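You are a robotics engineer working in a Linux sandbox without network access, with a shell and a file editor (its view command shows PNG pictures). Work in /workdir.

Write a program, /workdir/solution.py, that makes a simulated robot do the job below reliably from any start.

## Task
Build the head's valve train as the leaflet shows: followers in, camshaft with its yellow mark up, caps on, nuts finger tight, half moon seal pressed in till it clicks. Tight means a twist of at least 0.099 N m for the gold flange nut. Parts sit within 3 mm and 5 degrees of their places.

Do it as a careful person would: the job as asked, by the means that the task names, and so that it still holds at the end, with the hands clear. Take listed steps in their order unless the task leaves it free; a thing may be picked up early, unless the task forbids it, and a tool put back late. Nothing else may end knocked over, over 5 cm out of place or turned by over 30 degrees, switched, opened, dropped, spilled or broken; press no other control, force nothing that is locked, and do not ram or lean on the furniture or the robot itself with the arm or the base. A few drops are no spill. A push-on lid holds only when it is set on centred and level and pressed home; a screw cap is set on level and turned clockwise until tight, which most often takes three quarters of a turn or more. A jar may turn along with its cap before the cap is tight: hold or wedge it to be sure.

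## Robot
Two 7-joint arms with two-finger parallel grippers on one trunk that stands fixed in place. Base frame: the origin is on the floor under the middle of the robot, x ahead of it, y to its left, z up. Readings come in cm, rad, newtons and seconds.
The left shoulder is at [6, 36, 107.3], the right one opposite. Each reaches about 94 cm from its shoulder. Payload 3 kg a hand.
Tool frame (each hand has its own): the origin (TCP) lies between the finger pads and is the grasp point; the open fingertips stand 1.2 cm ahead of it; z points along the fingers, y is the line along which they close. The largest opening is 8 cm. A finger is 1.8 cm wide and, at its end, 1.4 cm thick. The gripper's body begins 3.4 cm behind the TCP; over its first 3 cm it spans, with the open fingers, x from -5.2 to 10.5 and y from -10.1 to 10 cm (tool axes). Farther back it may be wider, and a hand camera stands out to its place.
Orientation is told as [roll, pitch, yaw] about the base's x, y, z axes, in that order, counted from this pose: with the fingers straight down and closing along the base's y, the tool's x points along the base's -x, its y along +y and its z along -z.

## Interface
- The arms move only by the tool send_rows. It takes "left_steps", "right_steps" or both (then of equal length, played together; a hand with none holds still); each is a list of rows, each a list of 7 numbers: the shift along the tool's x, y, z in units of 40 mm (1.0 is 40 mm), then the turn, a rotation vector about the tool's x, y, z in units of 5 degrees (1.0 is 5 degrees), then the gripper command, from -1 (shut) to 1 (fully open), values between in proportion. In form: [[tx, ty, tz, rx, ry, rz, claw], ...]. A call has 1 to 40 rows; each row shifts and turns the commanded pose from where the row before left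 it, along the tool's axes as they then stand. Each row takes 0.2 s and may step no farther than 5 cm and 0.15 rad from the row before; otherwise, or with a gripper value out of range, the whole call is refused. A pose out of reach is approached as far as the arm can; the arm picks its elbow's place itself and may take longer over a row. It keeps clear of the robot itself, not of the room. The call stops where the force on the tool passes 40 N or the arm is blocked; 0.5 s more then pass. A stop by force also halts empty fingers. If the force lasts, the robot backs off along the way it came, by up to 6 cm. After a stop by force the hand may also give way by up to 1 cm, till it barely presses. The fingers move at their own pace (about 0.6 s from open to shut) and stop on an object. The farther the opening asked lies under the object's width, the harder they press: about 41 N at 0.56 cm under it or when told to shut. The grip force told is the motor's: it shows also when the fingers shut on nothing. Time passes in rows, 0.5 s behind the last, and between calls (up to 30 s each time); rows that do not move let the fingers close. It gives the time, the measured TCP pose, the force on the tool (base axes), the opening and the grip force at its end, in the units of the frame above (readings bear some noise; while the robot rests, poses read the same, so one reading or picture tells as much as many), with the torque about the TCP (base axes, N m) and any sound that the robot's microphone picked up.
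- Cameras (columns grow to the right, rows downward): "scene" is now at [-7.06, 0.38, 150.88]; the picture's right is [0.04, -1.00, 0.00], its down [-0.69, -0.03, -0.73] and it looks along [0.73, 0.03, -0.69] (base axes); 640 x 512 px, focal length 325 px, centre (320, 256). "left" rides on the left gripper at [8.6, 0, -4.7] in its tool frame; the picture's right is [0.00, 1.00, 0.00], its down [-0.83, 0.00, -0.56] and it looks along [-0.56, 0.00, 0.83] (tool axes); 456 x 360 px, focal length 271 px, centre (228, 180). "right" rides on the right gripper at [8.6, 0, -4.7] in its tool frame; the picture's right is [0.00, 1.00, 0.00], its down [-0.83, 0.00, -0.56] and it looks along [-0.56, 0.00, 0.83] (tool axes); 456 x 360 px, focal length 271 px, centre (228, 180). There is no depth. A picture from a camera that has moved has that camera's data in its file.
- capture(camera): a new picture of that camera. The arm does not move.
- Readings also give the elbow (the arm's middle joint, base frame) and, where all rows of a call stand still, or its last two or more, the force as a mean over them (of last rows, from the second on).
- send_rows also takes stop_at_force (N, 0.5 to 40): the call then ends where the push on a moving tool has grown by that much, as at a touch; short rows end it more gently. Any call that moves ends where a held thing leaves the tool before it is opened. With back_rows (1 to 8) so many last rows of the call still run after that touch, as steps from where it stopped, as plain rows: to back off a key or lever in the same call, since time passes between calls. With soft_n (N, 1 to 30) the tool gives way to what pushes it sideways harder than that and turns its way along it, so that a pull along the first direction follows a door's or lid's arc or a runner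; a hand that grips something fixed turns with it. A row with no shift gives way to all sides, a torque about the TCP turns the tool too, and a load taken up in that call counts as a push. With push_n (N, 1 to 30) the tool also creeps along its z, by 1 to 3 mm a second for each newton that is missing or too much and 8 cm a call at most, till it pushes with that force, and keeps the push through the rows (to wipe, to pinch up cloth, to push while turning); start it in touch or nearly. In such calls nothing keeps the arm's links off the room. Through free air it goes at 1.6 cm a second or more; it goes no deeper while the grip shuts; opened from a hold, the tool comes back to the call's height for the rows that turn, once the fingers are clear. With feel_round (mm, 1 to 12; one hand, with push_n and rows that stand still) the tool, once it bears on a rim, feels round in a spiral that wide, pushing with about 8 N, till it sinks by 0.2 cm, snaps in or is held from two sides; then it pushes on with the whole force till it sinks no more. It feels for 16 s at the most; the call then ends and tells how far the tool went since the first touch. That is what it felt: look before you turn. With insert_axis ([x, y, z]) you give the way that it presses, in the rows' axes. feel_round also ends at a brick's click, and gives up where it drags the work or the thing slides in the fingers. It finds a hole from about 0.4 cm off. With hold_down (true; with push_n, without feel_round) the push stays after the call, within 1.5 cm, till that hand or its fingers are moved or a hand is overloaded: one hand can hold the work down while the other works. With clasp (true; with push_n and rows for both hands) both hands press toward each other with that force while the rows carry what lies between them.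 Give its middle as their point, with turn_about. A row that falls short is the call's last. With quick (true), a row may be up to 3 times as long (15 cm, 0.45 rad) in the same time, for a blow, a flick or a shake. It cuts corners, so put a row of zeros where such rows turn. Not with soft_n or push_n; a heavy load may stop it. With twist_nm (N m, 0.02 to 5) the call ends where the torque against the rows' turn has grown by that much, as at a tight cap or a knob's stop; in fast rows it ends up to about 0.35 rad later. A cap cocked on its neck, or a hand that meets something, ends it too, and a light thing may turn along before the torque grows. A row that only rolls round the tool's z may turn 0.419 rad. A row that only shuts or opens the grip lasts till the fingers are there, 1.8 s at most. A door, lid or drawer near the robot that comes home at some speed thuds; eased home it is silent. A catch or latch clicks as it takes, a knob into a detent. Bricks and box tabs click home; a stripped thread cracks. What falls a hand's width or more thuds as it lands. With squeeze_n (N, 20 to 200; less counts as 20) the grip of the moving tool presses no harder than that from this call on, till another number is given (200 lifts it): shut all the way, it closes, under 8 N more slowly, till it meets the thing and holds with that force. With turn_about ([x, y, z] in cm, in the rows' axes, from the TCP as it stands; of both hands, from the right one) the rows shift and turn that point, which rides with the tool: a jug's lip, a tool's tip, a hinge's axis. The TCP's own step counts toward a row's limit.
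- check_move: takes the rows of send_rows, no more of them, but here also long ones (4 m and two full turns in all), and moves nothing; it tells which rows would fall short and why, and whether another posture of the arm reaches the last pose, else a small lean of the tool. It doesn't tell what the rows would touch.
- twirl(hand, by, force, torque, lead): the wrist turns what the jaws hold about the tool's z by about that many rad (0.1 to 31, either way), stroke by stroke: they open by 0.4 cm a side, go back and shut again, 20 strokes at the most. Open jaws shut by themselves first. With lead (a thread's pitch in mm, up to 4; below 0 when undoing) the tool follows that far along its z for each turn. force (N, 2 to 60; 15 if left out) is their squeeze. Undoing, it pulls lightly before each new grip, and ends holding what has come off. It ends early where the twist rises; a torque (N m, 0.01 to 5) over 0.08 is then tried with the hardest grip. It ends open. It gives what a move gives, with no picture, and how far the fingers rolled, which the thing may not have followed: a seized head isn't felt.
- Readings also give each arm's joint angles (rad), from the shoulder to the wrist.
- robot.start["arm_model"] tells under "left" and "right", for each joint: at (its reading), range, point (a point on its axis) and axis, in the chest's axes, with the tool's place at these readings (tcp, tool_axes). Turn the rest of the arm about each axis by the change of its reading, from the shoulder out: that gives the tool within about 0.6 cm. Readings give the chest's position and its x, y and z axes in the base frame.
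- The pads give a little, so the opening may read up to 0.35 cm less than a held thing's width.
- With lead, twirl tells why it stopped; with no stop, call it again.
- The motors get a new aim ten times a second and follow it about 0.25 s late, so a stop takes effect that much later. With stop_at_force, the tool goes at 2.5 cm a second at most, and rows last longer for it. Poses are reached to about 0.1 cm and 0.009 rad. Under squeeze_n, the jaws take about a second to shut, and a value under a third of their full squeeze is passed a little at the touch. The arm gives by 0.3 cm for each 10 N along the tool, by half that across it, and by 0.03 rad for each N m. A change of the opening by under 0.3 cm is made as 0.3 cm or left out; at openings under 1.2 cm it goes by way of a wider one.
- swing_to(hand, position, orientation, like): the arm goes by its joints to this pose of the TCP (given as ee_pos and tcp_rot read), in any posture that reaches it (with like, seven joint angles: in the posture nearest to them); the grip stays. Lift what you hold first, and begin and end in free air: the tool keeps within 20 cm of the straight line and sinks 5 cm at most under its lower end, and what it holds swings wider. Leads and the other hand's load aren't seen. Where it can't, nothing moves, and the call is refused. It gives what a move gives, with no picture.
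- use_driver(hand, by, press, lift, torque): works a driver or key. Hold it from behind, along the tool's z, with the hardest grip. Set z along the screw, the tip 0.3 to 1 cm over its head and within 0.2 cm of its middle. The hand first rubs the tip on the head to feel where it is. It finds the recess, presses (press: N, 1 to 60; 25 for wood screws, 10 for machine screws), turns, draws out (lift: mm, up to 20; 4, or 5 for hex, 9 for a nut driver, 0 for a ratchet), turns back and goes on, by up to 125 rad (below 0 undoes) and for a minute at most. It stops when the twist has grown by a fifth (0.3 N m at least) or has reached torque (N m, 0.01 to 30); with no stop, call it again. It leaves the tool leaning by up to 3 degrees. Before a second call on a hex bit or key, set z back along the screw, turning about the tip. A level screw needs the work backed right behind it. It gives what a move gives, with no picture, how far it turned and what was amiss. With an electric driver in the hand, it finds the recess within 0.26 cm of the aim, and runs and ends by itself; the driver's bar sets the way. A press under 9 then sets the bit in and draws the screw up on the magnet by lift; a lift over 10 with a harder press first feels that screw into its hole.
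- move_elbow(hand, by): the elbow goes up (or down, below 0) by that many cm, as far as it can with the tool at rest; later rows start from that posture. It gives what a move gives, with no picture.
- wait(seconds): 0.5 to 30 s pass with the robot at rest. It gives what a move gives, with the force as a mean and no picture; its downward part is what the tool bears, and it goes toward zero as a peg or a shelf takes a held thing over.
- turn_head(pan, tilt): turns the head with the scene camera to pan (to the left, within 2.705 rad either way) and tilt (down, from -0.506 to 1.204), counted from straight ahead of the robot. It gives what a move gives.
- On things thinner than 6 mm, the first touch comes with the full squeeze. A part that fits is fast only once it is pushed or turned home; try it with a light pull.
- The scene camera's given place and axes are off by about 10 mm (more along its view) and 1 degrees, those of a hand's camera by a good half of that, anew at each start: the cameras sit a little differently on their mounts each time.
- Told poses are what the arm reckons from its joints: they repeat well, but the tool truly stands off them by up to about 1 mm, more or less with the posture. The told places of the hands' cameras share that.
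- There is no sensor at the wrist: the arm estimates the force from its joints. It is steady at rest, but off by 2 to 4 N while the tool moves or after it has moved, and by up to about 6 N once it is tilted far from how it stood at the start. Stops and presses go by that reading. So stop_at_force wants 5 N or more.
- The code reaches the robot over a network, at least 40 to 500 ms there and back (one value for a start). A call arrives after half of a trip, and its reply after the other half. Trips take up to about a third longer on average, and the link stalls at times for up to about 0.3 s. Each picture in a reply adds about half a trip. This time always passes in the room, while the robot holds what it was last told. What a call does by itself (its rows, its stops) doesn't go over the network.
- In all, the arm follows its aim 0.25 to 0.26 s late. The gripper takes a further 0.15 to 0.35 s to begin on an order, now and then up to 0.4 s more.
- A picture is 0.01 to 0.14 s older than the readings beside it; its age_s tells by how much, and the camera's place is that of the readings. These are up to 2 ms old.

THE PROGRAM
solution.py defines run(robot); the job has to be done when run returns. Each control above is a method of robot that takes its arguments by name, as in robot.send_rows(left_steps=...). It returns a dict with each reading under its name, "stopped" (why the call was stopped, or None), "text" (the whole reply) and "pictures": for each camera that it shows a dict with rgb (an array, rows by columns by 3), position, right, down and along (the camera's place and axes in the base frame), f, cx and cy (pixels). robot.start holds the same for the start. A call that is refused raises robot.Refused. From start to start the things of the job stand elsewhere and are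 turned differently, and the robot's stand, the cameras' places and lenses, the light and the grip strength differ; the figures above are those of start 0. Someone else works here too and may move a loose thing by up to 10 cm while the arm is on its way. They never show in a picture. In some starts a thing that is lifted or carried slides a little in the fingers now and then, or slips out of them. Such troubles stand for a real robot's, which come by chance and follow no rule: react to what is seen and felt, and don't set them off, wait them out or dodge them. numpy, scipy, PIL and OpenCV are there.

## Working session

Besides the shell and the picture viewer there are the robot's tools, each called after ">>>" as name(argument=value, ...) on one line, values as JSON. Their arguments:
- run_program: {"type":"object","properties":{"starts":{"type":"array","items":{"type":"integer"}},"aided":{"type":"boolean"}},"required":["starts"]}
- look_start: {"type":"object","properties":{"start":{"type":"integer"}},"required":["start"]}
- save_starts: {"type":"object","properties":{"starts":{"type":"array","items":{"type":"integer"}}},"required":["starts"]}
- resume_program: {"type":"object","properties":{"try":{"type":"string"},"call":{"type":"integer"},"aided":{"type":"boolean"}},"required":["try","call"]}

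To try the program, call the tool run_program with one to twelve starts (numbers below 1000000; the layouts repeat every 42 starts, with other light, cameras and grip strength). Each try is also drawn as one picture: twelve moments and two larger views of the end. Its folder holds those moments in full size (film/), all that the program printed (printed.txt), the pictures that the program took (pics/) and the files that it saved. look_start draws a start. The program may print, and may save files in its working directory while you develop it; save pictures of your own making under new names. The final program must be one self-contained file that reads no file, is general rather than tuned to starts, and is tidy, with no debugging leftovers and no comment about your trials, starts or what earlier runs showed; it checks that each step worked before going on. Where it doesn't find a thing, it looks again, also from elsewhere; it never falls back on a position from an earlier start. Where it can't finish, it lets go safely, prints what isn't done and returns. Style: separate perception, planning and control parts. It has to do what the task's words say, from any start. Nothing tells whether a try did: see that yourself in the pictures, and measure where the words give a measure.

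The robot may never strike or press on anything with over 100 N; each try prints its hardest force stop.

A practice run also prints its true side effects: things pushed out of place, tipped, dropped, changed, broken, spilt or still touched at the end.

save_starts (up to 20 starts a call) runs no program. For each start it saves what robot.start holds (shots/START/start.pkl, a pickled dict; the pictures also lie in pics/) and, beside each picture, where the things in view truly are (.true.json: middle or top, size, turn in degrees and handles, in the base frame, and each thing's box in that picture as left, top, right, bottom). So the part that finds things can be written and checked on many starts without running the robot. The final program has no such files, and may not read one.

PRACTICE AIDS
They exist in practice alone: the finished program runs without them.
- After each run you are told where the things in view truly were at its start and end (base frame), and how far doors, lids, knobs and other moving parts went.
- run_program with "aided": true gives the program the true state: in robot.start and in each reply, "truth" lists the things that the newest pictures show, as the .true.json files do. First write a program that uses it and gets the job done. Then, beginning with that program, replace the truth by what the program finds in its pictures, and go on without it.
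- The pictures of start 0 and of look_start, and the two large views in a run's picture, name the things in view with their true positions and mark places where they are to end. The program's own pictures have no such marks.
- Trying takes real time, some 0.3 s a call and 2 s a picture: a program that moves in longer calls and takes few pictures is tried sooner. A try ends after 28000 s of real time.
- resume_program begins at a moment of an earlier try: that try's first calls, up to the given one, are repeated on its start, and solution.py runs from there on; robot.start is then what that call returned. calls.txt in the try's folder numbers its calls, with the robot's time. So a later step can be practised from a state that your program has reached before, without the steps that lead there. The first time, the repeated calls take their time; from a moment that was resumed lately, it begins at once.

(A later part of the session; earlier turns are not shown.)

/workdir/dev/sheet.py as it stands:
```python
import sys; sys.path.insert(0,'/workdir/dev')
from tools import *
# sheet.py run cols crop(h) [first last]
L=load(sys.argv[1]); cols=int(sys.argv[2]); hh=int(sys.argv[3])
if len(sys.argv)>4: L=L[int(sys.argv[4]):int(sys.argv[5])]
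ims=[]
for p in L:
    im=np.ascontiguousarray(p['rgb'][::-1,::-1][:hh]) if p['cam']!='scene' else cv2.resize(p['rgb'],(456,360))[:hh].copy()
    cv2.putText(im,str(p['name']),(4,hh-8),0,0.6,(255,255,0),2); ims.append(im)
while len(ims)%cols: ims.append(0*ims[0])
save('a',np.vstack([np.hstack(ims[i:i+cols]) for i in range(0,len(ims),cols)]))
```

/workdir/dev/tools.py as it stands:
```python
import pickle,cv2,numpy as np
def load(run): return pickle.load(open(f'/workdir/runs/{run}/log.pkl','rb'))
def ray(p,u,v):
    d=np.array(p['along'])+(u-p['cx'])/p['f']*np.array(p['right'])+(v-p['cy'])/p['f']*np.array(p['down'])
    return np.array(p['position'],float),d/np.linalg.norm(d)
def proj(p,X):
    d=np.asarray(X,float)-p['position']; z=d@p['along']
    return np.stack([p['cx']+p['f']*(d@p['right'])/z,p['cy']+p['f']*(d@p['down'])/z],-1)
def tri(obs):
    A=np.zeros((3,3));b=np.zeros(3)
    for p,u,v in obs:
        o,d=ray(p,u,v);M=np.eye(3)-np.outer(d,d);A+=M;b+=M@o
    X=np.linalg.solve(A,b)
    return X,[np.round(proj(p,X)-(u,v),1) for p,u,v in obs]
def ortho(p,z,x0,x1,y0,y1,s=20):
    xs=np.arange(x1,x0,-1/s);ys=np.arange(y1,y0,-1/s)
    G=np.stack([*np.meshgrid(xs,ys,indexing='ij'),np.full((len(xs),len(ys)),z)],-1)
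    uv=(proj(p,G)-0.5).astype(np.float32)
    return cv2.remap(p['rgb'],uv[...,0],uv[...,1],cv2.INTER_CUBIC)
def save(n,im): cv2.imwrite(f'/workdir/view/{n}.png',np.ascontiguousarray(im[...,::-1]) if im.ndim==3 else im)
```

View /workdir/view/a.png

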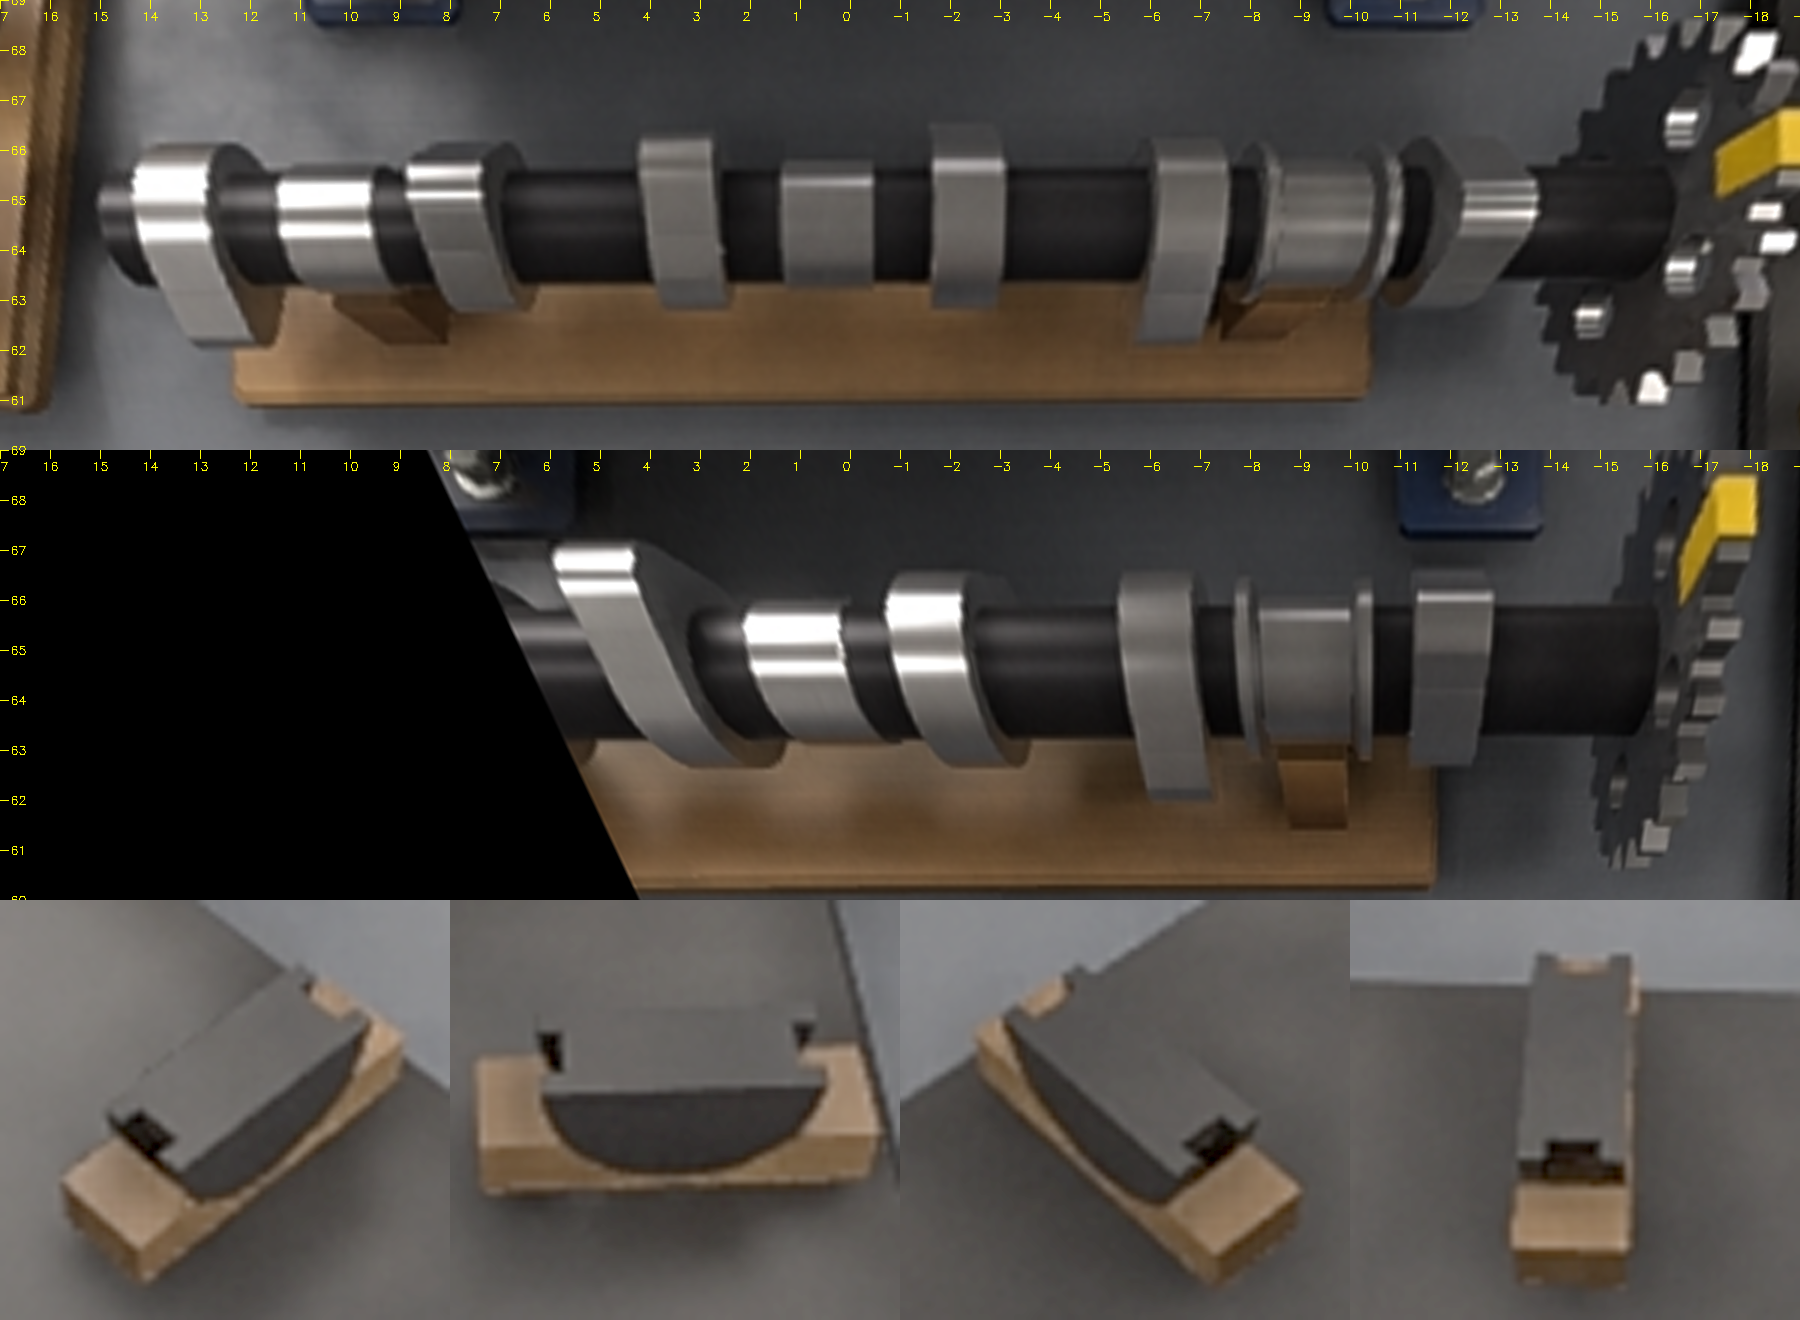

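```bash
cd /workdir; cat > dev/base2.py <<'E'
import numpy as np, pickle, time
from scipy.spatial.transform import Rotation as Rot
np.set_printoptions(precision=3,suppress=True,linewidth=170)
R0=np.diag([-1.,1.,-1.])
def rot_of(rpy): return Rot.from_euler('xyz',rpy).as_matrix()@R0
def ypr(yaw=0,pitch=0,roll=0): return rot_of(np.radians([roll,pitch,yaw]))
LOG=[]
def save(): pickle.dump(LOG,open('log.pkl','wb'))
class A:
    def __init__(s,robot,h):
        s.r=robot; s.h=h; s.o=robot.start; s.gap=s.o[h+'_finger_gap']; s.sync()
        if s.o[h+'_finger_force']>10: s.gap=0
    def pose(s): return np.array(s.o[s.h+'_ee_pos'],float), rot_of(s.o[s.h+'_tcp_rot'])
    def sync(s): s.p,s.R=s.pose()
    def say(s,t):
        o=s.o;h=s.h
        ex={k:v for k,v in o.items() if not k.startswith(('left','right','chest','head','stopped in')) and k not in ('text','pictures','truth','stopped','time')}
        print(t,f"t{o['time']}",o[h+'_ee_pos'],o[h+'_tcp_rot'],'F',o[h+'_ft_force'],'T',o[h+'_ft_torque'],'gap',o[h+'_finger_gap'],o[h+'_finger_force'],(o['stopped'] or '')[:110],ex or '')
    def rows(s,p,R,n=None,step=4):
        rv=Rot.from_matrix(s.R.T@R).as_rotvec(); d=np.array(p)-s.p
        n=n or int(max(1,np.ceil(np.linalg.norm(d)/step),np.ceil(np.linalg.norm(rv)/0.14)))
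        rows=[[*map(float,(s.R@Rot.from_rotvec(rv*i/n).as_matrix()).T@d/n/4),*map(float,np.degrees(rv/n)/5),s.gap/4-1] for i in range(n)]
        s.p,s.R=np.array(p,float),R
        return rows
    def send(s,rows,t=None,**k):
        s.o=s.r.send_rows(**{s.h+'_steps':rows},**k)
        if s.o['stopped'] or 'push_n' in k or 'soft_n' in k or np.linalg.norm(s.pose()[0]-s.p)>.3: s.sync()
        if t: s.say(t)
        return s.o
    def still(s,n): return [[0,0,0,0,0,0,s.gap/4-1]]*n
    def go(s,p,R=None,gap=None,t=None,n=None,step=4,still=1,**k):
        if gap is not None: s.gap=gap
        return s.send(s.rows(p,s.R if R is None else R,n,step)+s.still(still),t,**k)
    def by(s,d,**k): return s.go(s.p+d,**k)
    def fine(s,p,R=None,tol=.03):
        s.go(p,R,still=2)
        for i in range(5):
            e=s.pose()[0]-p
            if np.linalg.norm(e[:2])<tol: break
            s.p=s.p+e*.7
            s.send(s.rows(p+np.array([0,0,.2]),s.R)+s.rows(p,s.R)+s.still(2))
        print('   fine',i,s.pose()[0]-p,Rot.from_matrix(s.pose()[1]@s.R.T).as_rotvec())
    def grip(s,gap,t='grip',**k):
        s.gap=gap; return s.send(s.still(2),t,**k)
    def wait(s,sec=.5,t=None):
        s.o=s.r.wait(seconds=sec)
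        if t: s.say(t)
    def shot(s,name):
        rec=dict(s.r.capture(camera=s.h)['pictures'][s.h]); rec.update(name=name,cam=s.h,tcp=s.pose()); LOG.append(rec); save()
    def twirl(s,t='twirl',**k):
        s.o=s.r.twirl(hand=s.h,**k); s.sync(); s.gap=s.o[s.h+'_finger_gap']; s.say(t)
E
cat > dev/e6.py <<'E'
def run(robot):
    l=A(robot,'left'); r=A(robot,'right')
    l.go([55,40,105],ypr())
    R=ypr(90)
    r.go([64.5,-4.35,92],R,gap=4.5); r.wait(t='empty'); r.shot('pre')
    r.fine(np.array([64.5,-4.35,76.5])); r.shot('at')
    r.grip(0); r.shot('held')
    r.by([0,0,2],n=4); r.wait(t='lifted'); r.shot('lifted')
    r.go([64.5,-4.35,94],step=2); r.go([79.54,-5.75,94],step=2); r.wait(t='over'); r.shot('over')
    r.fine(np.array([79.54,-5.75,86.5])); r.shot('near')
    r.by([0,0,-2.6],n=13,stop_at_force=12,t='down'); r.wait(t='w'); r.shot('down')
    r.grip(3.4); r.shot('released')
    r.by([0,0,10]); r.shot('after')
    # cap: gripped across its thickness
    R=ypr(88)
    r.go([70.5,-27.6,94],R,gap=3.4); r.go([70.5,-27.6,80]); r.shot('cap pre')
    r.fine(np.array([70.5,-27.6,74.7])); r.grip(0); r.shot('cap held')
    r.by([0,0,18]); r.go([79.54,-10.5,93],ypr(0)); r.shot('cap over')
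    r.fine(np.array([79.54,-10.5,89.6])); r.shot('cap near')
    r.by([0,0,-3.8],n=19,stop_at_force=8,t='down'); r.wait(t='w'); r.shot('cap down')
    r.grip(2.6); r.shot('cap rel'); r.by([0,0,7]); r.shot('cap after')
    r.go([65.9,-27.5,94],ypr(-2),gap=2.6); r.go([65.9,-27.5,78]); r.shot('nut pre')
    r.fine(np.array([65.9,-27.5,74.3])); r.grip(0); r.shot('nut held')
    r.by([0,0,19]); r.go([77.14,-10.5,93],ypr(0))
    r.fine(np.array([77.14,-10.5,89.3])); r.shot('nut near')
    r.by([0,0,-1.5],n=10,stop_at_force=6,t='down'); r.wait(t='w'); r.shot('nut down')
E
cat dev/base2.py dev/e6.py > solution.py
```

```text
(no output)
```

>>> run_program(starts=[0])

```text
start 0: the program ran to its end; ended at 100 s after 77 calls; force stops 4, the hardest at 50 N; side effects: flange nut is still touched; picture: runs/010_start0/film.png
truly, at the start (base frame, cm): cam follower middle [65.1, 27.5, 74.3], turned -95.0 degrees; cam follower middle [64.6, 21.3, 74.3], turned -95.0 degrees; cam follower middle [71.1, 26.9, 74.3], turned -95.0 degrees; cam follower middle [70.5, 20.8, 74.3], turned -95.0 degrees; cam follower middle [77.1, 26.4, 74.3], turned -95.0 degrees; cam follower middle [76.5, 20.2, 74.3], turned -95.0 degrees; new camshaft middle [64.5, -1.0, 76.2], turned -90.0 degrees; cam cap middle [70.5, -27.6, 73.8], turned -2.0 degrees; cam cap middle [75.1, -27.8, 73.8], turned -2.0 degrees; cam cap middle [79.7, -27.9, 73.8], turned -2.0 degrees; gold flange nut middle [61.4, -22.9, 73.3], turned -92.0 degrees; gold flange nut middle [61.3, -27.4, 73.3], turned -92.0 degrees; gold flange nut middle [61.2, -31.9, 73.3], turned -92.0 degrees; gold flange nut middle [66.0, -23.0, 73.3], turned -92.0 degrees; gold flange nut middle [65.9, -27.5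, 73.3], turned -92.0 degrees; gold flange nut middle [65.8, -32.0, 73.3], turned -92.0 degrees
truly, at the end (base frame, cm): cam follower middle [65.1, 27.5, 74.3], turned -95.0 degrees; cam follower middle [64.6, 21.3, 74.3], turned -95.0 degrees; cam follower middle [71.1, 26.9, 74.3], turned -95.0 degrees; cam follower middle [70.5, 20.8, 74.3], turned -95.0 degrees; cam follower middle [77.1, 26.4, 74.3], turned -95.0 degrees; cam follower middle [76.5, 20.2, 74.3], turned -95.0 degrees; new camshaft middle [79.5, -2.5, 84.0], turned -90.0 degrees; cam cap middle [79.5, -10.6, 85.1], turned -89.0 degrees; cam cap middle [75.1, -27.8, 73.8], turned -2.0 degrees; cam cap middle [79.7, -27.9, 73.8], turned -2.0 degrees; gold flange nut middle [77.2, -10.5, 87.7], turned -91.0 degrees; half moon seal middle [86.2, -28.1, 73.7], turned -92.0 degrees; camshaft rest middle [64.7, 1.1, 73.8], turned -90.0 degrees; cam cap board middle [74.2, -27.7, 72.8], turned -92.0 degrees; valve train leaflet middle [104.4, -1.0, 94.3], turned -90.0 degrees; red ignition lead middle [77.6, -37.1, 73.8]
2.16 41.5  {'stops so far': '4, the hardest at 50 N'}
lifted t20.1 [65.08, -4.23, 79.67] [-0.232, -0.044, 1.559] F [1.0, -0.6, -8.4] T [0.08, 0.15, -0.03] gap 2.14 41.3  {'stops so far': '4, the hardest at 50 N'}
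over t26.6 [79.45, -5.86, 93.99] [-0.232, -0.047, 1.558] F [-1.0, -0.3, -8.1] T [-0.03, -0.11, 0.05] gap 2.14 40.9  {'stops so far': '4, the hardest at 50 N'}
   fine 4 [0.   0.02 0.01] [ 0.004 -0.002  0.001]
down t38.1 [79.43, -5.74, 85.9] [-0.232, -0.049, 1.562] F [0.2, 0.4, -6.7] T [-0.11, 0.25, 0.24] gap 2.14 40.6 stopped in row 7 (right hand): the force on the tool changed by as much as was asked; the commanded pose now l {'stops so far': '4, the hardest at 50 N'}
w t39.3 [79.44, -5.74, 85.9] [-0.232, -0.049, 1.564] F [0.0, 0.3, -6.6] T [-0.11, 0.24, 0.21] gap 2.14 41.0  {'stops so far': '4, the hardest at 50 N'}
grip t41.0 [79.44, -5.73, 85.93] [-0.232, -0.049, 1.555] F [1.3, -0.3, -0.9] T [0.05, 0.1, 0.07] gap 3.44 0.0  {'stops so far': '4, the hardest at 50 N'}
   fine 1 [ 0.01 -0.02 -0.02] [-0.002  0.002 -0.002]
grip t51.5 [70.52, -27.62, 74.69] [0.002, 0.002, 1.534] F [0.7, -0.4, -0.7] T [0.14, 0.18, 0.02] gap 1.58 41.1  {'stops so far': '4, the hardest at 50 N'}
   fine 4 [-0.01  0.05 -0.02] [-0.002 -0.     0.002]
down t69.7 [79.53, -10.53, 87.21] [-0.002, 0.0, 0.0] F [-0.1, 0.1, 0.3] T [-0.01, 0.06, 0.2] gap 1.56 41.1 stopped in row 16 (right hand): the force on the tool changed by as much as was asked; the commanded pose now  {'stops so far': '4, the hardest at 50 N'}
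w t70.8 [79.54, -10.53, 87.21] [-0.002, 0.0, 0.002] F [0.0, -0.1, 0.5] T [0.04, 0.07, 0.19] gap 1.56 41.3  {'stops so far': '4, the hardest at 50 N'}
grip t72.6 [79.54, -10.53, 87.21] [-0.002, 0.0, 0.002] F [-0.3, -0.2, 0.9] T [0.07, 0.07, 0.19] gap 2.56 0.0  {'stops so far': '4, the hardest at 50 N'}
   fine 4 [-0.02 -0.08 -0.01] [ 0.002  0.002 -0.002]
grip t88.9 [65.88, -27.58, 74.29] [0.002, 0.002, -0.037] F [0.8, -1.3, -0.2] T [0.16, 0.17, 0.04] gap 1.24 41.2  {'stops so far': '4, the hardest at 50 N'}
   fine 1 [ 0.    0.   -0.01] [ 0.002 -0.002 -0.007]
down t98.4 [77.14, -10.5, 88.62] [0.002, -0.002, -0.007] F [0.4, -1.2, 2.3] T [0.44, 0.15, -0.09] gap 1.24 41.1 stopped in row 7 (right hand): the force on the tool changed by as much as was asked; the commanded pose now l {'stops so far': '4, the hardest at 50 N'}
w t99.6 [77.15, -10.49, 88.63] [0.002, -0.002, -0.007] F [0.4, -1.2, 2.3] T [0.44, 0.15, -0.09] gap 1.24 41.0  {'stops so far': '4, the hardest at 50 N'}
```

```bash
cd /workdir; python3 dev/sheet.py 010_start0 4 260
```

```text
(no output)
```

View /workdir/view/a.png

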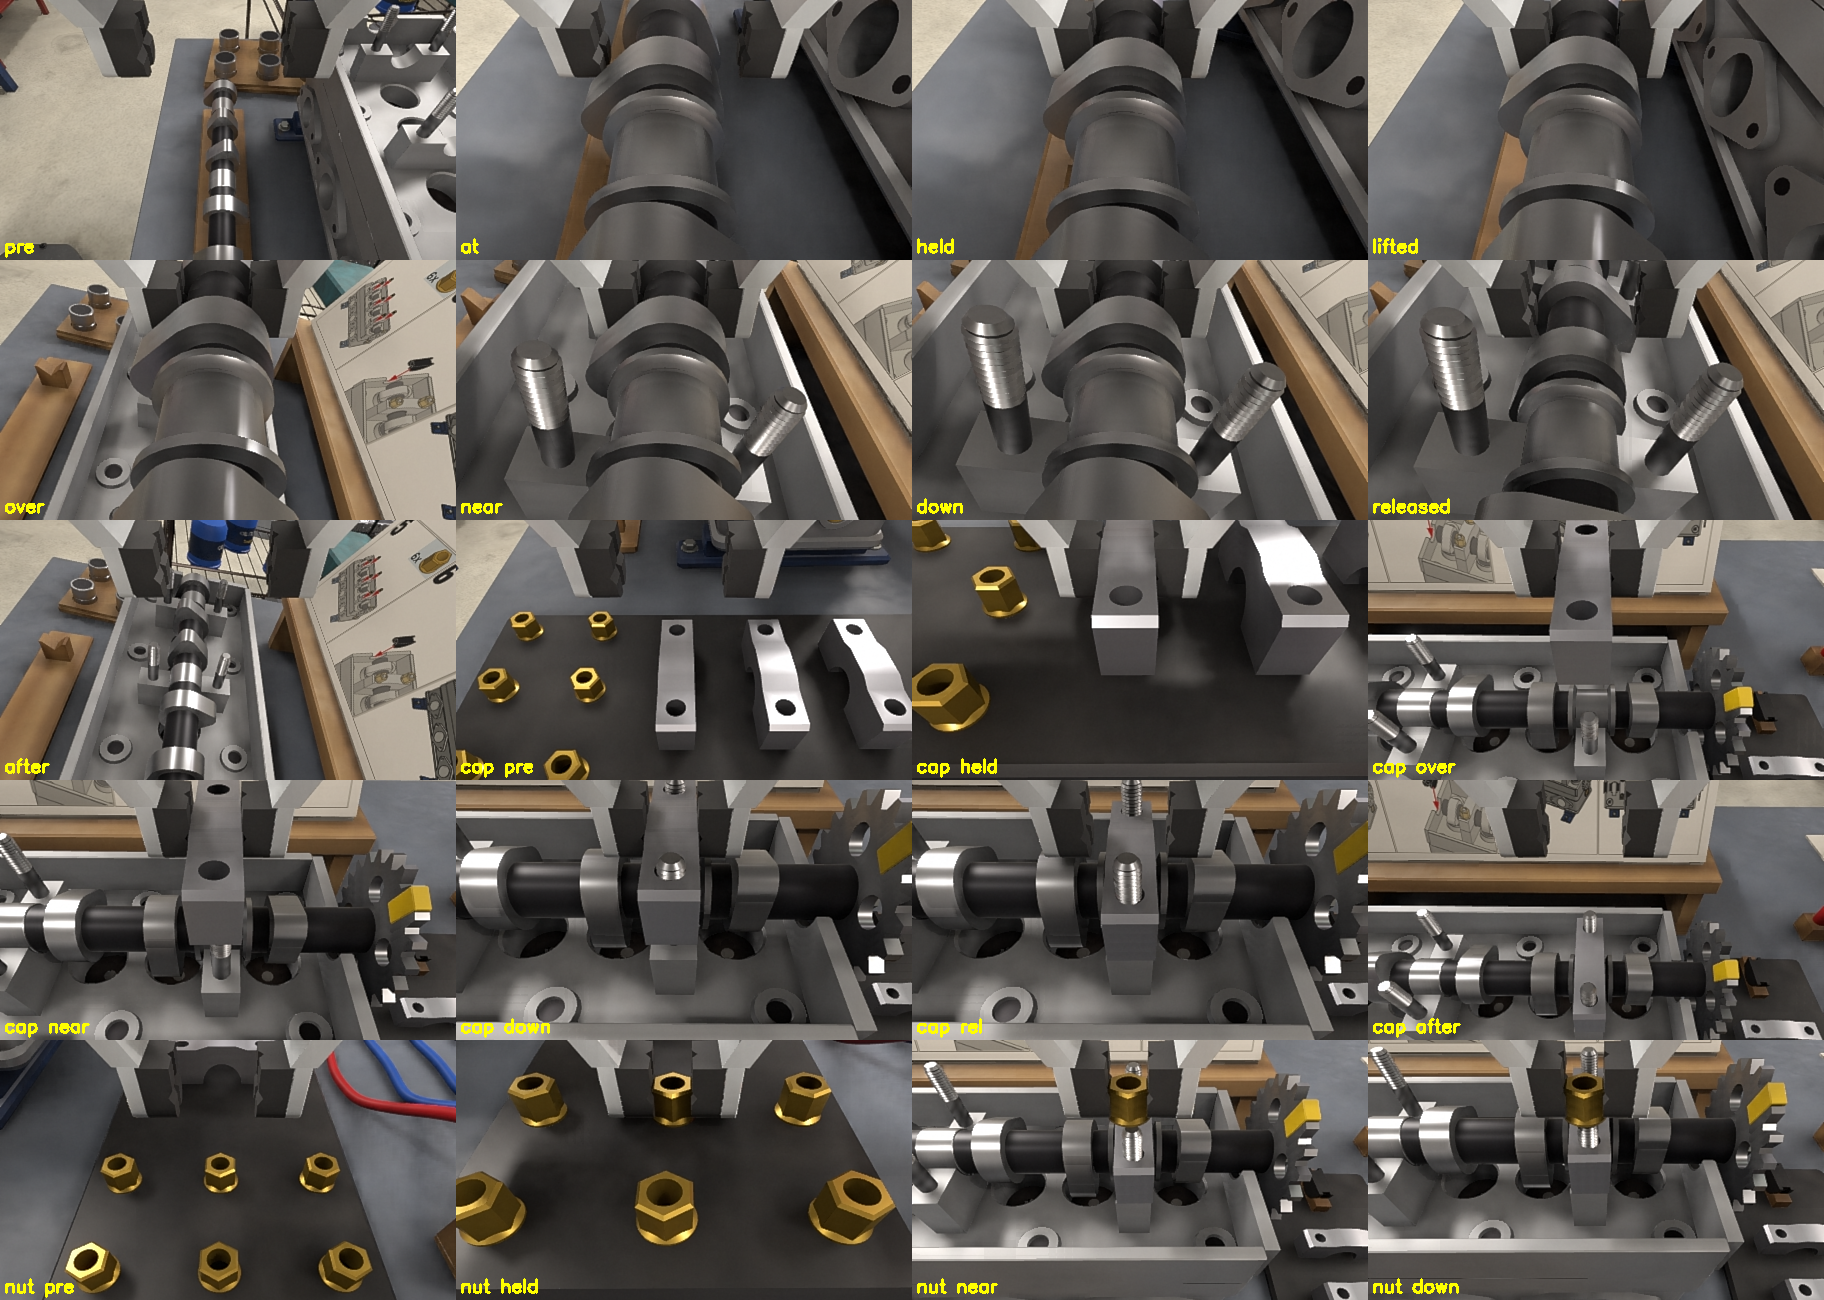

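```bash
cd /workdir; cat > dev/e7.py <<'E'
def run(robot):
    r=A(robot,'right')
    for i in range(14):
        r.twirl(by=6.283,force=15,lead=1.25,torque=0.13)
        if i<2: print(r.o['text'][:600])
        r.shot(f'tw{i}')
        o=robot.capture(camera='right')
        print([ (t['centre'],t['yaw'],t['tilt']) for t in o.get('truth',[]) if 'nut' in t['name'] and t['centre'][2]>80])
        if 'twist' in r.o['text'] and i>10: break
E
cat dev/base2.py dev/e7.py > solution.py
```

```text
(no output)
```

>>> resume_program(try="runs/010_start0", call=77, aided=true)

```text
start 0: the program ran to its end; ended at 437 s after 36 calls; force stops 4, the hardest at 50 N; side effects: none; picture: runs/011_start0/film.png
truly, at the start (base frame, cm): cam follower middle [65.1, 27.5, 74.3], turned -95.0 degrees; cam follower middle [64.6, 21.3, 74.3], turned -95.0 degrees; cam follower middle [71.1, 26.9, 74.3], turned -95.0 degrees; cam follower middle [70.5, 20.8, 74.3], turned -95.0 degrees; cam follower middle [77.1, 26.4, 74.3], turned -95.0 degrees; cam follower middle [76.5, 20.2, 74.3], turned -95.0 degrees; new camshaft middle [64.5, -1.0, 76.2], turned -90.0 degrees; cam cap middle [70.5, -27.6, 73.8], turned -2.0 degrees; cam cap middle [75.1, -27.8, 73.8], turned -2.0 degrees; cam cap middle [79.7, -27.9, 73.8], turned -2.0 degrees; gold flange nut middle [61.4, -22.9, 73.3], turned -92.0 degrees; gold flange nut middle [61.3, -27.4, 73.3], turned -92.0 degrees; gold flange nut middle [61.2, -31.9, 73.3], turned -92.0 degrees; gold flange nut middle [66.0, -23.0, 73.3], turned -92.0 degrees; gold flange nut middle [65.9, -27.5, 73.3], turned -92.0 degrees; gold flange nut middle [65.8, -32.0, 73.3], turned -92.0 degrees
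truly, at the end (base frame, cm): cam follower middle [65.1, 27.5, 74.3], turned -95.0 degrees; cam follower middle [64.6, 21.3, 74.3], turned -95.0 degrees; cam follower middle [71.1, 26.9, 74.3], turned -95.0 degrees; cam follower middle [70.5, 20.8, 74.3], turned -95.0 degrees; cam follower middle [77.1, 26.4, 74.3], turned -95.0 degrees; cam follower middle [76.5, 20.2, 74.3], turned -95.0 degrees; new camshaft middle [79.5, -2.5, 84.0], turned -90.0 degrees; cam cap middle [79.5, -10.7, 85.1], turned -90.0 degrees; cam cap middle [75.1, -27.8, 73.8], turned -2.0 degrees; cam cap middle [79.7, -27.9, 73.8], turned -2.0 degrees; gold flange nut middle [66.0, -23.0, 73.3], turned -92.0 degrees; gold flange nut middle [77.1, -10.6, 86.6], turned -161.0 degrees; half moon seal middle [86.2, -28.1, 73.7], turned -92.0 degrees; camshaft rest middle [64.7, 1.1, 73.8], turned -90.0 degrees; cam cap board middle [74.2, -27.7, 72.8], turned -92.0 degrees; valve train leaflet middle [104.4, -1.0, 94.3], turned -90.0 degrees
gap 2.14 0.0  {'stops so far': '4, the hardest at 50 N', 'fingers rolled': 6.283, 'strokes': 4}
[([77.1, -10.6, 87.0], -91.0, 0)]
twirl t214.4 [77.09, -10.59, 88.2] [0.007, 0.001, -0.014] F [1.6, 0.5, 0.3] T [0.08, 0.23, -0.1] gap 2.04 0.1  {'stops so far': '4, the hardest at 50 N', 'fingers rolled': 6.283, 'strokes': 4}
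[([77.1, -10.6, 86.9], -91.0, 0)]
twirl t243.3 [77.07, -10.58, 88.09] [0.011, -0.002, -0.012] F [0.6, 0.5, 1.2] T [0.0, 0.05, -0.12] gap 2.14 0.1  {'stops so far': '4, the hardest at 50 N', 'fingers rolled': 6.283, 'strokes': 4}
[([77.1, -10.6, 86.7], -90.0, 0)]
twirl t272.1 [77.11, -10.57, 88.01] [0.014, -0.002, -0.021] F [-0.5, -1.4, -0.3] T [0.28, -0.09, 0.08] gap 2.14 0.0  {'stops so far': '4, the hardest at 50 N', 'fingers rolled': 6.283, 'strokes': 4}
[([77.1, -10.6, 86.6], -91.0, 0)]
twirl t294.7 [77.12, -10.58, 87.97] [-0.004, -0.01, 1.936] F [0.6, -1.0, -1.7] T [0.18, 0.12, 0.05] gap 2.05 0.0 the twist at the wrist rose to the torque asked for {'stops so far': '4, the hardest at 50 N', 'fingers rolled': 1.1, 'strokes': 3}
[([77.1, -10.6, 86.6], -156.0, 0)]
twirl t318.1 [77.12, -10.57, 87.97] [0.005, -0.011, 0.883] F [-0.1, 0.9, 0.7] T [0.08, 0.16, -0.03] gap 2.12 0.1 the twist at the wrist rose to the torque asked for {'stops so far': '4, the hardest at 50 N', 'fingers rolled': 1.065, 'strokes': 4}
[([77.1, -10.6, 86.6], -159.0, 0)]
twirl t330.5 [77.12, -10.57, 87.96] [0.002, -0.01, 0.813] F [0.8, 0.9, -0.2] T [0.02, 0.18, -0.03] gap 2.06 0.0 the twist at the wrist rose to the torque asked for {'stops so far': '4, the hardest at 50 N', 'fingers rolled': 0.035, 'strokes': 2}
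[([77.1, -10.6, 86.6], -159.0, 0)]
twirl t353.8 [77.13, -10.57, 87.97] [0.003, -0.001, -0.244] F [-0.1, -1.1, -2.5] T [0.19, 0.13, -0.11] gap 2.15 0.0 the twist at the wrist rose to the torque asked for {'stops so far': '4, the hardest at 50 N', 'fingers rolled': 1.1, 'strokes': 4}
[([77.1, -10.6, 86.6], -160.0, 0)]
twirl t398.7 [77.1, -10.58, 88.01] [0.0, -0.009, 0.838] F [1.3, -0.2, 0.0] T [0.15, 0.3, 0.0] gap 2.12 0.0 the twist at the wrist rose to the torque asked for {'stops so far': '4, the hardest at 50 N', 'fingers rolled': 4.59, 'strokes': 5}
[([77.1, -10.6, 86.6], -160.0, 0)]
twirl t436.3 [77.1, -10.56, 88.02] [0.006, -0.007, -0.232] F [0.1, 0.1, -0.9] T [0.03, 0.06, 0.06] gap 2.05 0.1 the twist at the wrist rose to the torque asked for {'stops so far': '4, the hardest at 50 N', 'fingers rolled': 3.56, 'strokes': 6}
[([77.1, -10.6, 86.6], -161.0, 0)]
```

```bash
cd /workdir; ls runs; head -c 5000 runs/011_start0/printed.txt; python3 dev/sheet.py 011_start0 4 160
```

```text
002_start1
005_start0
006_start0
007_start0
008_start0
009_start0
010_start0
011_start0
twirl t127.7 [77.06, -10.56, 88.54] [0.005, -0.002, -0.007] F [0.8, -0.8, -1.8] T [0.24, 0.13, -0.1] gap 2.14 0.1  {'stops so far': '4, the hardest at 50 N', 'fingers rolled': 6.283, 'strokes': 4}
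time: 127.7
left_ee_pos: [54.97, 39.97, 105.0]
left_tcp_rot: [0.0, 0.0, 0.0]
left_ft_force: [-1.0, 0.9, -1.1]
left_mean force: [-0.96, 0.84, -1.18]
left_ft_torque: [-0.03, -0.31, 0.06]
left_finger_gap: 8.0
left_finger_force: 0.0
left_joint angles: [-0.009, -0.143, -0.07, 2.292, -0.012, 0.993, -0.072]
left_elbow: [9.6, 36.59, 139.81]
right_ee_pos: [77.06, -10.56, 88.54]
right_tcp_rot: [0.005, -0.002, -0.007]
right_ft_force: [0.8, -0.8, -1.8]
right_mean force: [0.83, -0.66, -1.8]
right_ft_torque: [0.24, 0.13, -0.1]
right_finger_gap: 2.14
right_finger_force: 0.1
right_joint angles: [0.332, 0.86, 
[([77.1, -10.6, 87.2], -91.0, 0)]
twirl t156.5 [77.09, -10.59, 88.46] [0.005, 0.005, -0.009] F [0.8, 0.5, -0.5] T [0.09, 0.1, -0.05] gap 2.14 0.1  {'stops so far': '4, the hardest at 50 N', 'fingers rolled': 6.283, 'strokes': 4}
time: 156.5
left_ee_pos: [54.97, 39.97, 105.0]
left_tcp_rot: [0.0, 0.0, 0.0]
left_ft_force: [-1.1, 1.2, -1.4]
left_mean force: [-1.05, 1.17, -1.42]
left_ft_torque: [-0.06, -0.34, 0.03]
left_finger_gap: 8.0
left_finger_force: 0.0
left_joint angles: [-0.009, -0.143, -0.07, 2.292, -0.012, 0.993, -0.072]
left_elbow: [9.6, 36.59, 139.81]
right_ee_pos: [77.09, -10.59, 88.46]
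right_tcp_rot: [0.005, 0.005, -0.009]
right_ft_force: [0.8, 0.5, -0.5]
right_mean force: [0.85, 0.34, -0.55]
right_ft_torque: [0.09, 0.1, -0.05]
right_finger_gap: 2.14
right_finger_force: 0.1
right_joint angles: [0.325, 0.867, 0
[([77.1, -10.6, 87.1], -90.0, 0)]
twirl t185.4 [77.07, -10.58, 88.37] [0.01, -0.001, -0.012] F [1.9, -1.5, -0.7] T [0.25, 0.24, -0.06] gap 2.14 0.0  {'stops so far': '4, the hardest at 50 N', 'fingers rolled': 6.283, 'strokes': 4}
[([77.1, -10.6, 87.0], -91.0, 0)]
twirl t214.4 [77.09, -10.59, 88.2] [0.007, 0.001, -0.014] F [1.6, 0.5, 0.3] T [0.08, 0.23, -0.1] gap 2.04 0.1  {'stops so far': '4, the hardest at 50 N', 'fingers rolled': 6.283, 'strokes': 4}
[([77.1, -10.6, 86.9], -91.0, 0)]
twirl t243.3 [77.07, -10.58, 88.09] [0.011, -0.002, -0.012] F [0.6, 0.5, 1.2] T [0.0, 0.05, -0.12] gap 2.14 0.1  {'stops so far': '4, the hardest at 50 N', 'fingers rolled': 6.283, 'strokes': 4}
[([77.1, -10.6, 86.7], -90.0, 0)]
twirl t272.1 [77.11, -10.57, 88.01] [0.014, -0.002, -0.021] F [-0.5, -1.4, -0.3] T [0.28, -0.09, 0.08] gap 2.14 0.0  {'stops so far': '4, the hardest at 50 N', 'fingers rolled': 6.283, 'strokes': 4}
[([77.1, -10.6, 86.6], -91.0, 0)]
twirl t294.7 [77.12, -10.58, 87.97] [-0.004, -0.01, 1.936] F [0.6, -1.0, -1.7] T [0.18, 0.12, 0.05] gap 2.05 0.0 the twist at the wrist rose to the torque asked for {'stops so far': '4, the hardest at 50 N', 'fingers rolled': 1.1, 'strokes': 3}
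[([77.1, -10.6, 86.6], -156.0, 0)]
twirl t318.1 [77.12, -10.57, 87.97] [0.005, -0.011, 0.883] F [-0.1, 0.9, 0.7] T [0.08, 0.16, -0.03] gap 2.12 0.1 the twist at the wrist rose to the torque asked for {'stops so far': '4, the hardest at 50 N', 'fingers rolled': 1.065, 'strokes': 4}
[([77.1, -10.6, 86.6], -159.0, 0)]
twirl t330.5 [77.12, -10.57, 87.96] [0.002, -0.01, 0.813] F [0.8, 0.9, -0.2] T [0.02, 0.18, -0.03] gap 2.06 0.0 the twist at the wrist rose to the torque asked for {'stops so far': '4, the hardest at 50 N', 'fingers rolled': 0.035, 'strokes': 2}
[([77.1, -10.6, 86.6], -159.0, 0)]
twirl t353.8 [77.13, -10.57, 87.97] [0.003, -0.001, -0.244] F [-0.1, -1.1, -2.5] T [0.19, 0.13, -0.11] gap 2.15 0.0 the twist at the wrist rose to the torque asked for {'stops so far': '4, the hardest at 50 N', 'fingers rolled': 1.1, 'strokes': 4}
[([77.1, -10.6, 86.6], -160.0, 0)]
twirl t398.7 [77.1, -10.58, 88.01] [0.0, -0.009, 0.838] F [1.3, -0.2, 0.0] T [0.15, 0.3, 0.0] gap 2.12 0.0 the twist at the wrist rose to the torque asked for {'stops so far': '4, the hardest at 50 N', 'fingers rolled': 4.59, 'strokes': 5}
[([77.1, -10.6, 86.6], -160.0, 0)]
twirl t436.3 [77.1, -10.56, 88.02] [0.006, -0.007, -0.232] F [0.1, 0.1, -0.9] T [0.03, 0.06, 0.06] gap 2.05 0.1 the twist at the wrist rose to the torque asked for {'stops so far': '4, the hardest at 50 N', 'fingers rolled': 3.56, 'strokes': 6}
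[([77.1, -10.6, 86.6], -161.0, 0)]
```

View /workdir/view/a.png

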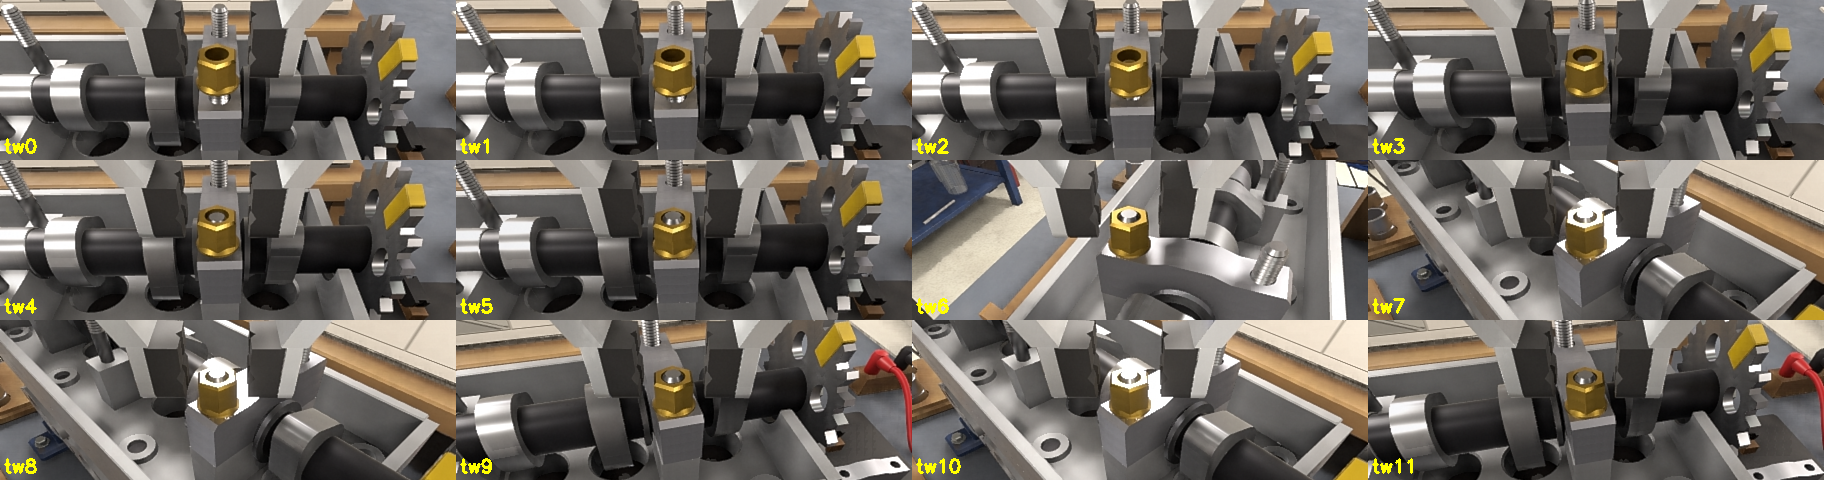

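```bash
cd /workdir; sed -n '74,100p' runs/011_start0/calls.txt | tr '\n' ';'; cat >> dev/base2.py <<'E'
def truth(robot,name,cam='right',zmin=0):
    o=robot.capture(camera=cam)
    return [(t['centre'],t['yaw'],t['tilt']) for t in o.get('truth',[]) if name in t['name'] and t['centre'][2]>zmin]
E
cat > dev/e8.py <<'E'
def run(robot):
    r=A(robot,'right'); r.say('start')
    c=np.array([77.14,-10.57,87.7])
    r.go(c,ypr(0),gap=2.2,t='ready')
    r.grip(0,squeeze_n=200)
    for i in range(1,32):
        r.go(c,ypr(-4*i),still=2)
        o=r.o; print(i*4,round(np.degrees(o['right_tcp_rot'][2]),1),o['right_ft_torque'],o['right_ft_force'],o['right_finger_gap'],truth(robot,'nut',zmin=80) if i%2==0 and i>8 else '') if 4*i<=88 else None
        if i==22: break
    r.grip(2.2); r.wait(t='open')
    # free strokes with a tilted tool
    for k in range(2):
        r.go(c+[0,0,3],ypr(80,-20),t='tilted')
        rows=[]
        for a in range(72,-41,-8): rows+=r.rows(c+[0,0,3],ypr(a,-20))
        r.send(rows,'free',twist_nm=0.06)
        r.go(c+[0,0,3],ypr(0,-20))
        for a in range(1,6): r.go(c+[0,0,3],ypr(-4*a,-20),still=2); print(r.o['right_ft_torque'])
E
cat dev/base2.py dev/e8.py > solution.py
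```

```text
74 96.2 s capture;75 98.4 s send_rows;76 99.6 s wait;77 99.8 s capture;78 127.7 s twirl;79 127.8 s capture;80 128.1 s capture;81 156.5 s twirl;82 156.7 s capture;83 156.9 s capture;84 185.4 s twirl;85 185.6 s capture;86 185.8 s capture;87 214.4 s twirl;88 214.5 s capture;89 214.8 s capture;90 243.3 s twirl;91 243.4 s capture;92 243.7 s capture;93 272.1 s twirl;94 272.3 s capture;95 272.5 s capture;96 294.7 s twirl;97 294.9 s capture;98 295.1 s capture;99 318.1 s twirl;100 318.2 s capture;
```

>>> resume_program(try="runs/011_start0", call=93, aided=true)

```text
start 0: the program ran to its end; ended at 338 s after 49 calls; force stops 0; side effects: none; picture: runs/012_start0/film.png
truly, at the start (base frame, cm): cam follower middle [65.1, 27.5, 74.3], turned -95.0 degrees; cam follower middle [64.6, 21.3, 74.3], turned -95.0 degrees; cam follower middle [71.1, 26.9, 74.3], turned -95.0 degrees; cam follower middle [70.5, 20.8, 74.3], turned -95.0 degrees; cam follower middle [77.1, 26.4, 74.3], turned -95.0 degrees; cam follower middle [76.5, 20.2, 74.3], turned -95.0 degrees; new camshaft middle [64.5, -1.0, 76.2], turned -90.0 degrees; cam cap middle [70.5, -27.6, 73.8], turned -2.0 degrees; cam cap middle [75.1, -27.8, 73.8], turned -2.0 degrees; cam cap middle [79.7, -27.9, 73.8], turned -2.0 degrees; gold flange nut middle [61.4, -22.9, 73.3], turned -92.0 degrees; gold flange nut middle [61.3, -27.4, 73.3], turned -92.0 degrees; gold flange nut middle [61.2, -31.9, 73.3], turned -92.0 degrees; gold flange nut middle [66.0, -23.0, 73.3], turned -92.0 degrees; gold flange nut middle [65.9, -27.5, 73.3], turned -92.0 degrees; gold flange nut middle [65.8, -32.0, 73.3], turned -92.0 degrees
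truly, at the end (base frame, cm): cam follower middle [65.1, 27.5, 74.3], turned -95.0 degrees; cam follower middle [64.6, 21.3, 74.3], turned -95.0 degrees; cam follower middle [71.1, 26.9, 74.3], turned -95.0 degrees; cam follower middle [70.5, 20.8, 74.3], turned -95.0 degrees; cam follower middle [77.1, 26.4, 74.3], turned -95.0 degrees; cam follower middle [76.5, 20.2, 74.3], turned -95.0 degrees; new camshaft middle [79.5, -2.5, 84.0], turned -90.0 degrees; cam cap middle [79.5, -10.6, 85.1], turned -89.0 degrees; cam cap middle [75.1, -27.8, 73.8], turned -2.0 degrees; cam cap middle [79.7, -27.9, 73.8], turned -2.0 degrees; gold flange nut middle [77.1, -10.6, 86.6], turned -176.0 degrees; half moon seal middle [86.2, -28.1, 73.7], turned -92.0 degrees; camshaft rest middle [64.7, 1.1, 73.8], turned -90.0 degrees; cam cap board middle [74.2, -27.7, 72.8], turned -92.0 degrees; valve train leaflet middle [104.4, -1.0, 94.3], turned -90.0 degrees; red ignition lead middle [77.6, -37.1, 73.8]
-0.2, 0.2, -0.6] 1.24 
16 -16.1 [-0.04, 0.02, -0.24] [-2.0, -2.4, 0.4] 1.24 
20 -19.9 [0.04, 0.13, -0.06] [-0.5, -2.9, -0.8] 1.24 
24 -24.0 [0.17, 0.12, -0.1] [0.4, -3.3, 0.4] 1.24 
28 -27.9 [0.12, 0.08, -0.01] [0.0, -3.1, -0.5] 1.24 
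32 -31.9 [0.08, 0.09, -0.04] [-0.4, -3.3, -1.3] 1.24 
36 -36.1 [0.02, 0.26, -0.03] [0.1, -1.5, -0.3] 1.24 
40 -40.3 [0.11, 0.29, -0.06] [1.4, -3.2, 0.2] 1.24 [([77.1, -10.6, 86.6], -131.0, 0)]
44 -44.1 [0.32, 0.35, -0.12] [1.4, -5.2, 0.0] 1.24 
48 -48.0 [0.25, 0.26, -0.04] [1.6, -3.5, 0.2] 1.24 [([77.1, -10.6, 86.6], -138.0, 0)]
52 -52.2 [0.14, 0.15, -0.04] [0.4, -3.0, -0.8] 1.24 
56 -55.8 [0.07, 0.19, -0.01] [0.2, -1.9, -0.6] 1.24 [([77.1, -10.6, 86.6], -146.0, 0)]
60 -59.9 [0.42, 0.14, -0.08] [-0.7, -4.3, 0.5] 1.24 
64 -63.9 [0.41, 0.26, -0.11] [1.9, -4.5, 0.2] 1.24 [([77.1, -10.6, 86.6], -154.0, 0)]
68 -68.1 [0.21, 0.28, -0.09] [0.9, -1.3, -1.8] 1.24 
72 -72.0 [0.21, 0.18, -0.02] [-3.3, -2.7, 0.5] 1.24 [([77.1, -10.6, 86.6], -162.0, 0)]
76 -75.9 [0.18, 0.24, 0.0] [-3.1, -4.2, -0.5] 1.24 
80 -79.9 [0.13, 0.31, 0.08] [-3.2, -4.1, 0.4] 1.22 [([77.1, -10.6, 86.6], -170.0, 0)]
84 -83.7 [0.14, 0.11, 0.15] [-3.7, -4.3, 0.4] 1.22 
88 -87.8 [0.27, 0.21, 0.11] [-2.5, -4.7, -0.1] 1.21 [([77.1, -10.6, 86.6], -176.0, 0)]
grip t306.1 [77.11, -10.67, 87.78] [-0.001, -0.002, -1.532] F [1.4, -0.1, -0.2] T [0.25, 0.15, -0.06] gap 2.21 0.1  {'stops so far': '4, the hardest at 50 N'}
open t307.3 [77.11, -10.67, 87.79] [-0.001, -0.002, -1.532] F [1.4, -0.1, -0.2] T [0.25, 0.16, -0.06] gap 2.21 0.0  {'stops so far': '4, the hardest at 50 N'}
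tilted t312.4 [77.18, -10.54, 90.74] [-0.004, -0.346, 1.396] F [-0.3, -0.2, -1.6] T [0.16, 0.15, 0.06] gap 2.21 0.2  {'stops so far': '4, the hardest at 50 N'}
free t314.7 [77.18, -10.41, 90.66] [0.002, -0.351, 0.41] F [2.4, -1.6, -0.6] T [0.3, 0.23, 0.24] gap 2.21 0.0 stopped in row 9 (right hand): the torque grew by the amount asked; the commanded pose is now the measured one {'stops so far': '4, the hardest at 50 N'}
[0.1, 0.28, 0.07]
[0.1, 0.15, 0.04]
[0.21, 0.16, 0.13]
[0.07, 0.15, 0.16]
[0.06, 0.17, 0.2]
tilted t326.2 [77.22, -10.71, 90.79] [0.001, -0.349, 1.398] F [0.9, 0.0, 0.3] T [0.03, 0.14, 0.11] gap 2.21 0.0  {'stops so far': '4, the hardest at 50 N'}
free t329.9 [77.12, -10.56, 90.71] [-0.003, -0.354, -0.698] F [2.4, -0.6, 0.5] T [0.21, 0.19, 0.01] gap 2.21 0.0  {'stops so far': '4, the hardest at 50 N'}
[0.09, 0.1, 0.13]
[0.13, 0.21, 0.2]
[0.18, 0.2, 0.2]
[0.17, 0.31, 0.05]
[0.06, 0.14, 0.01]
```

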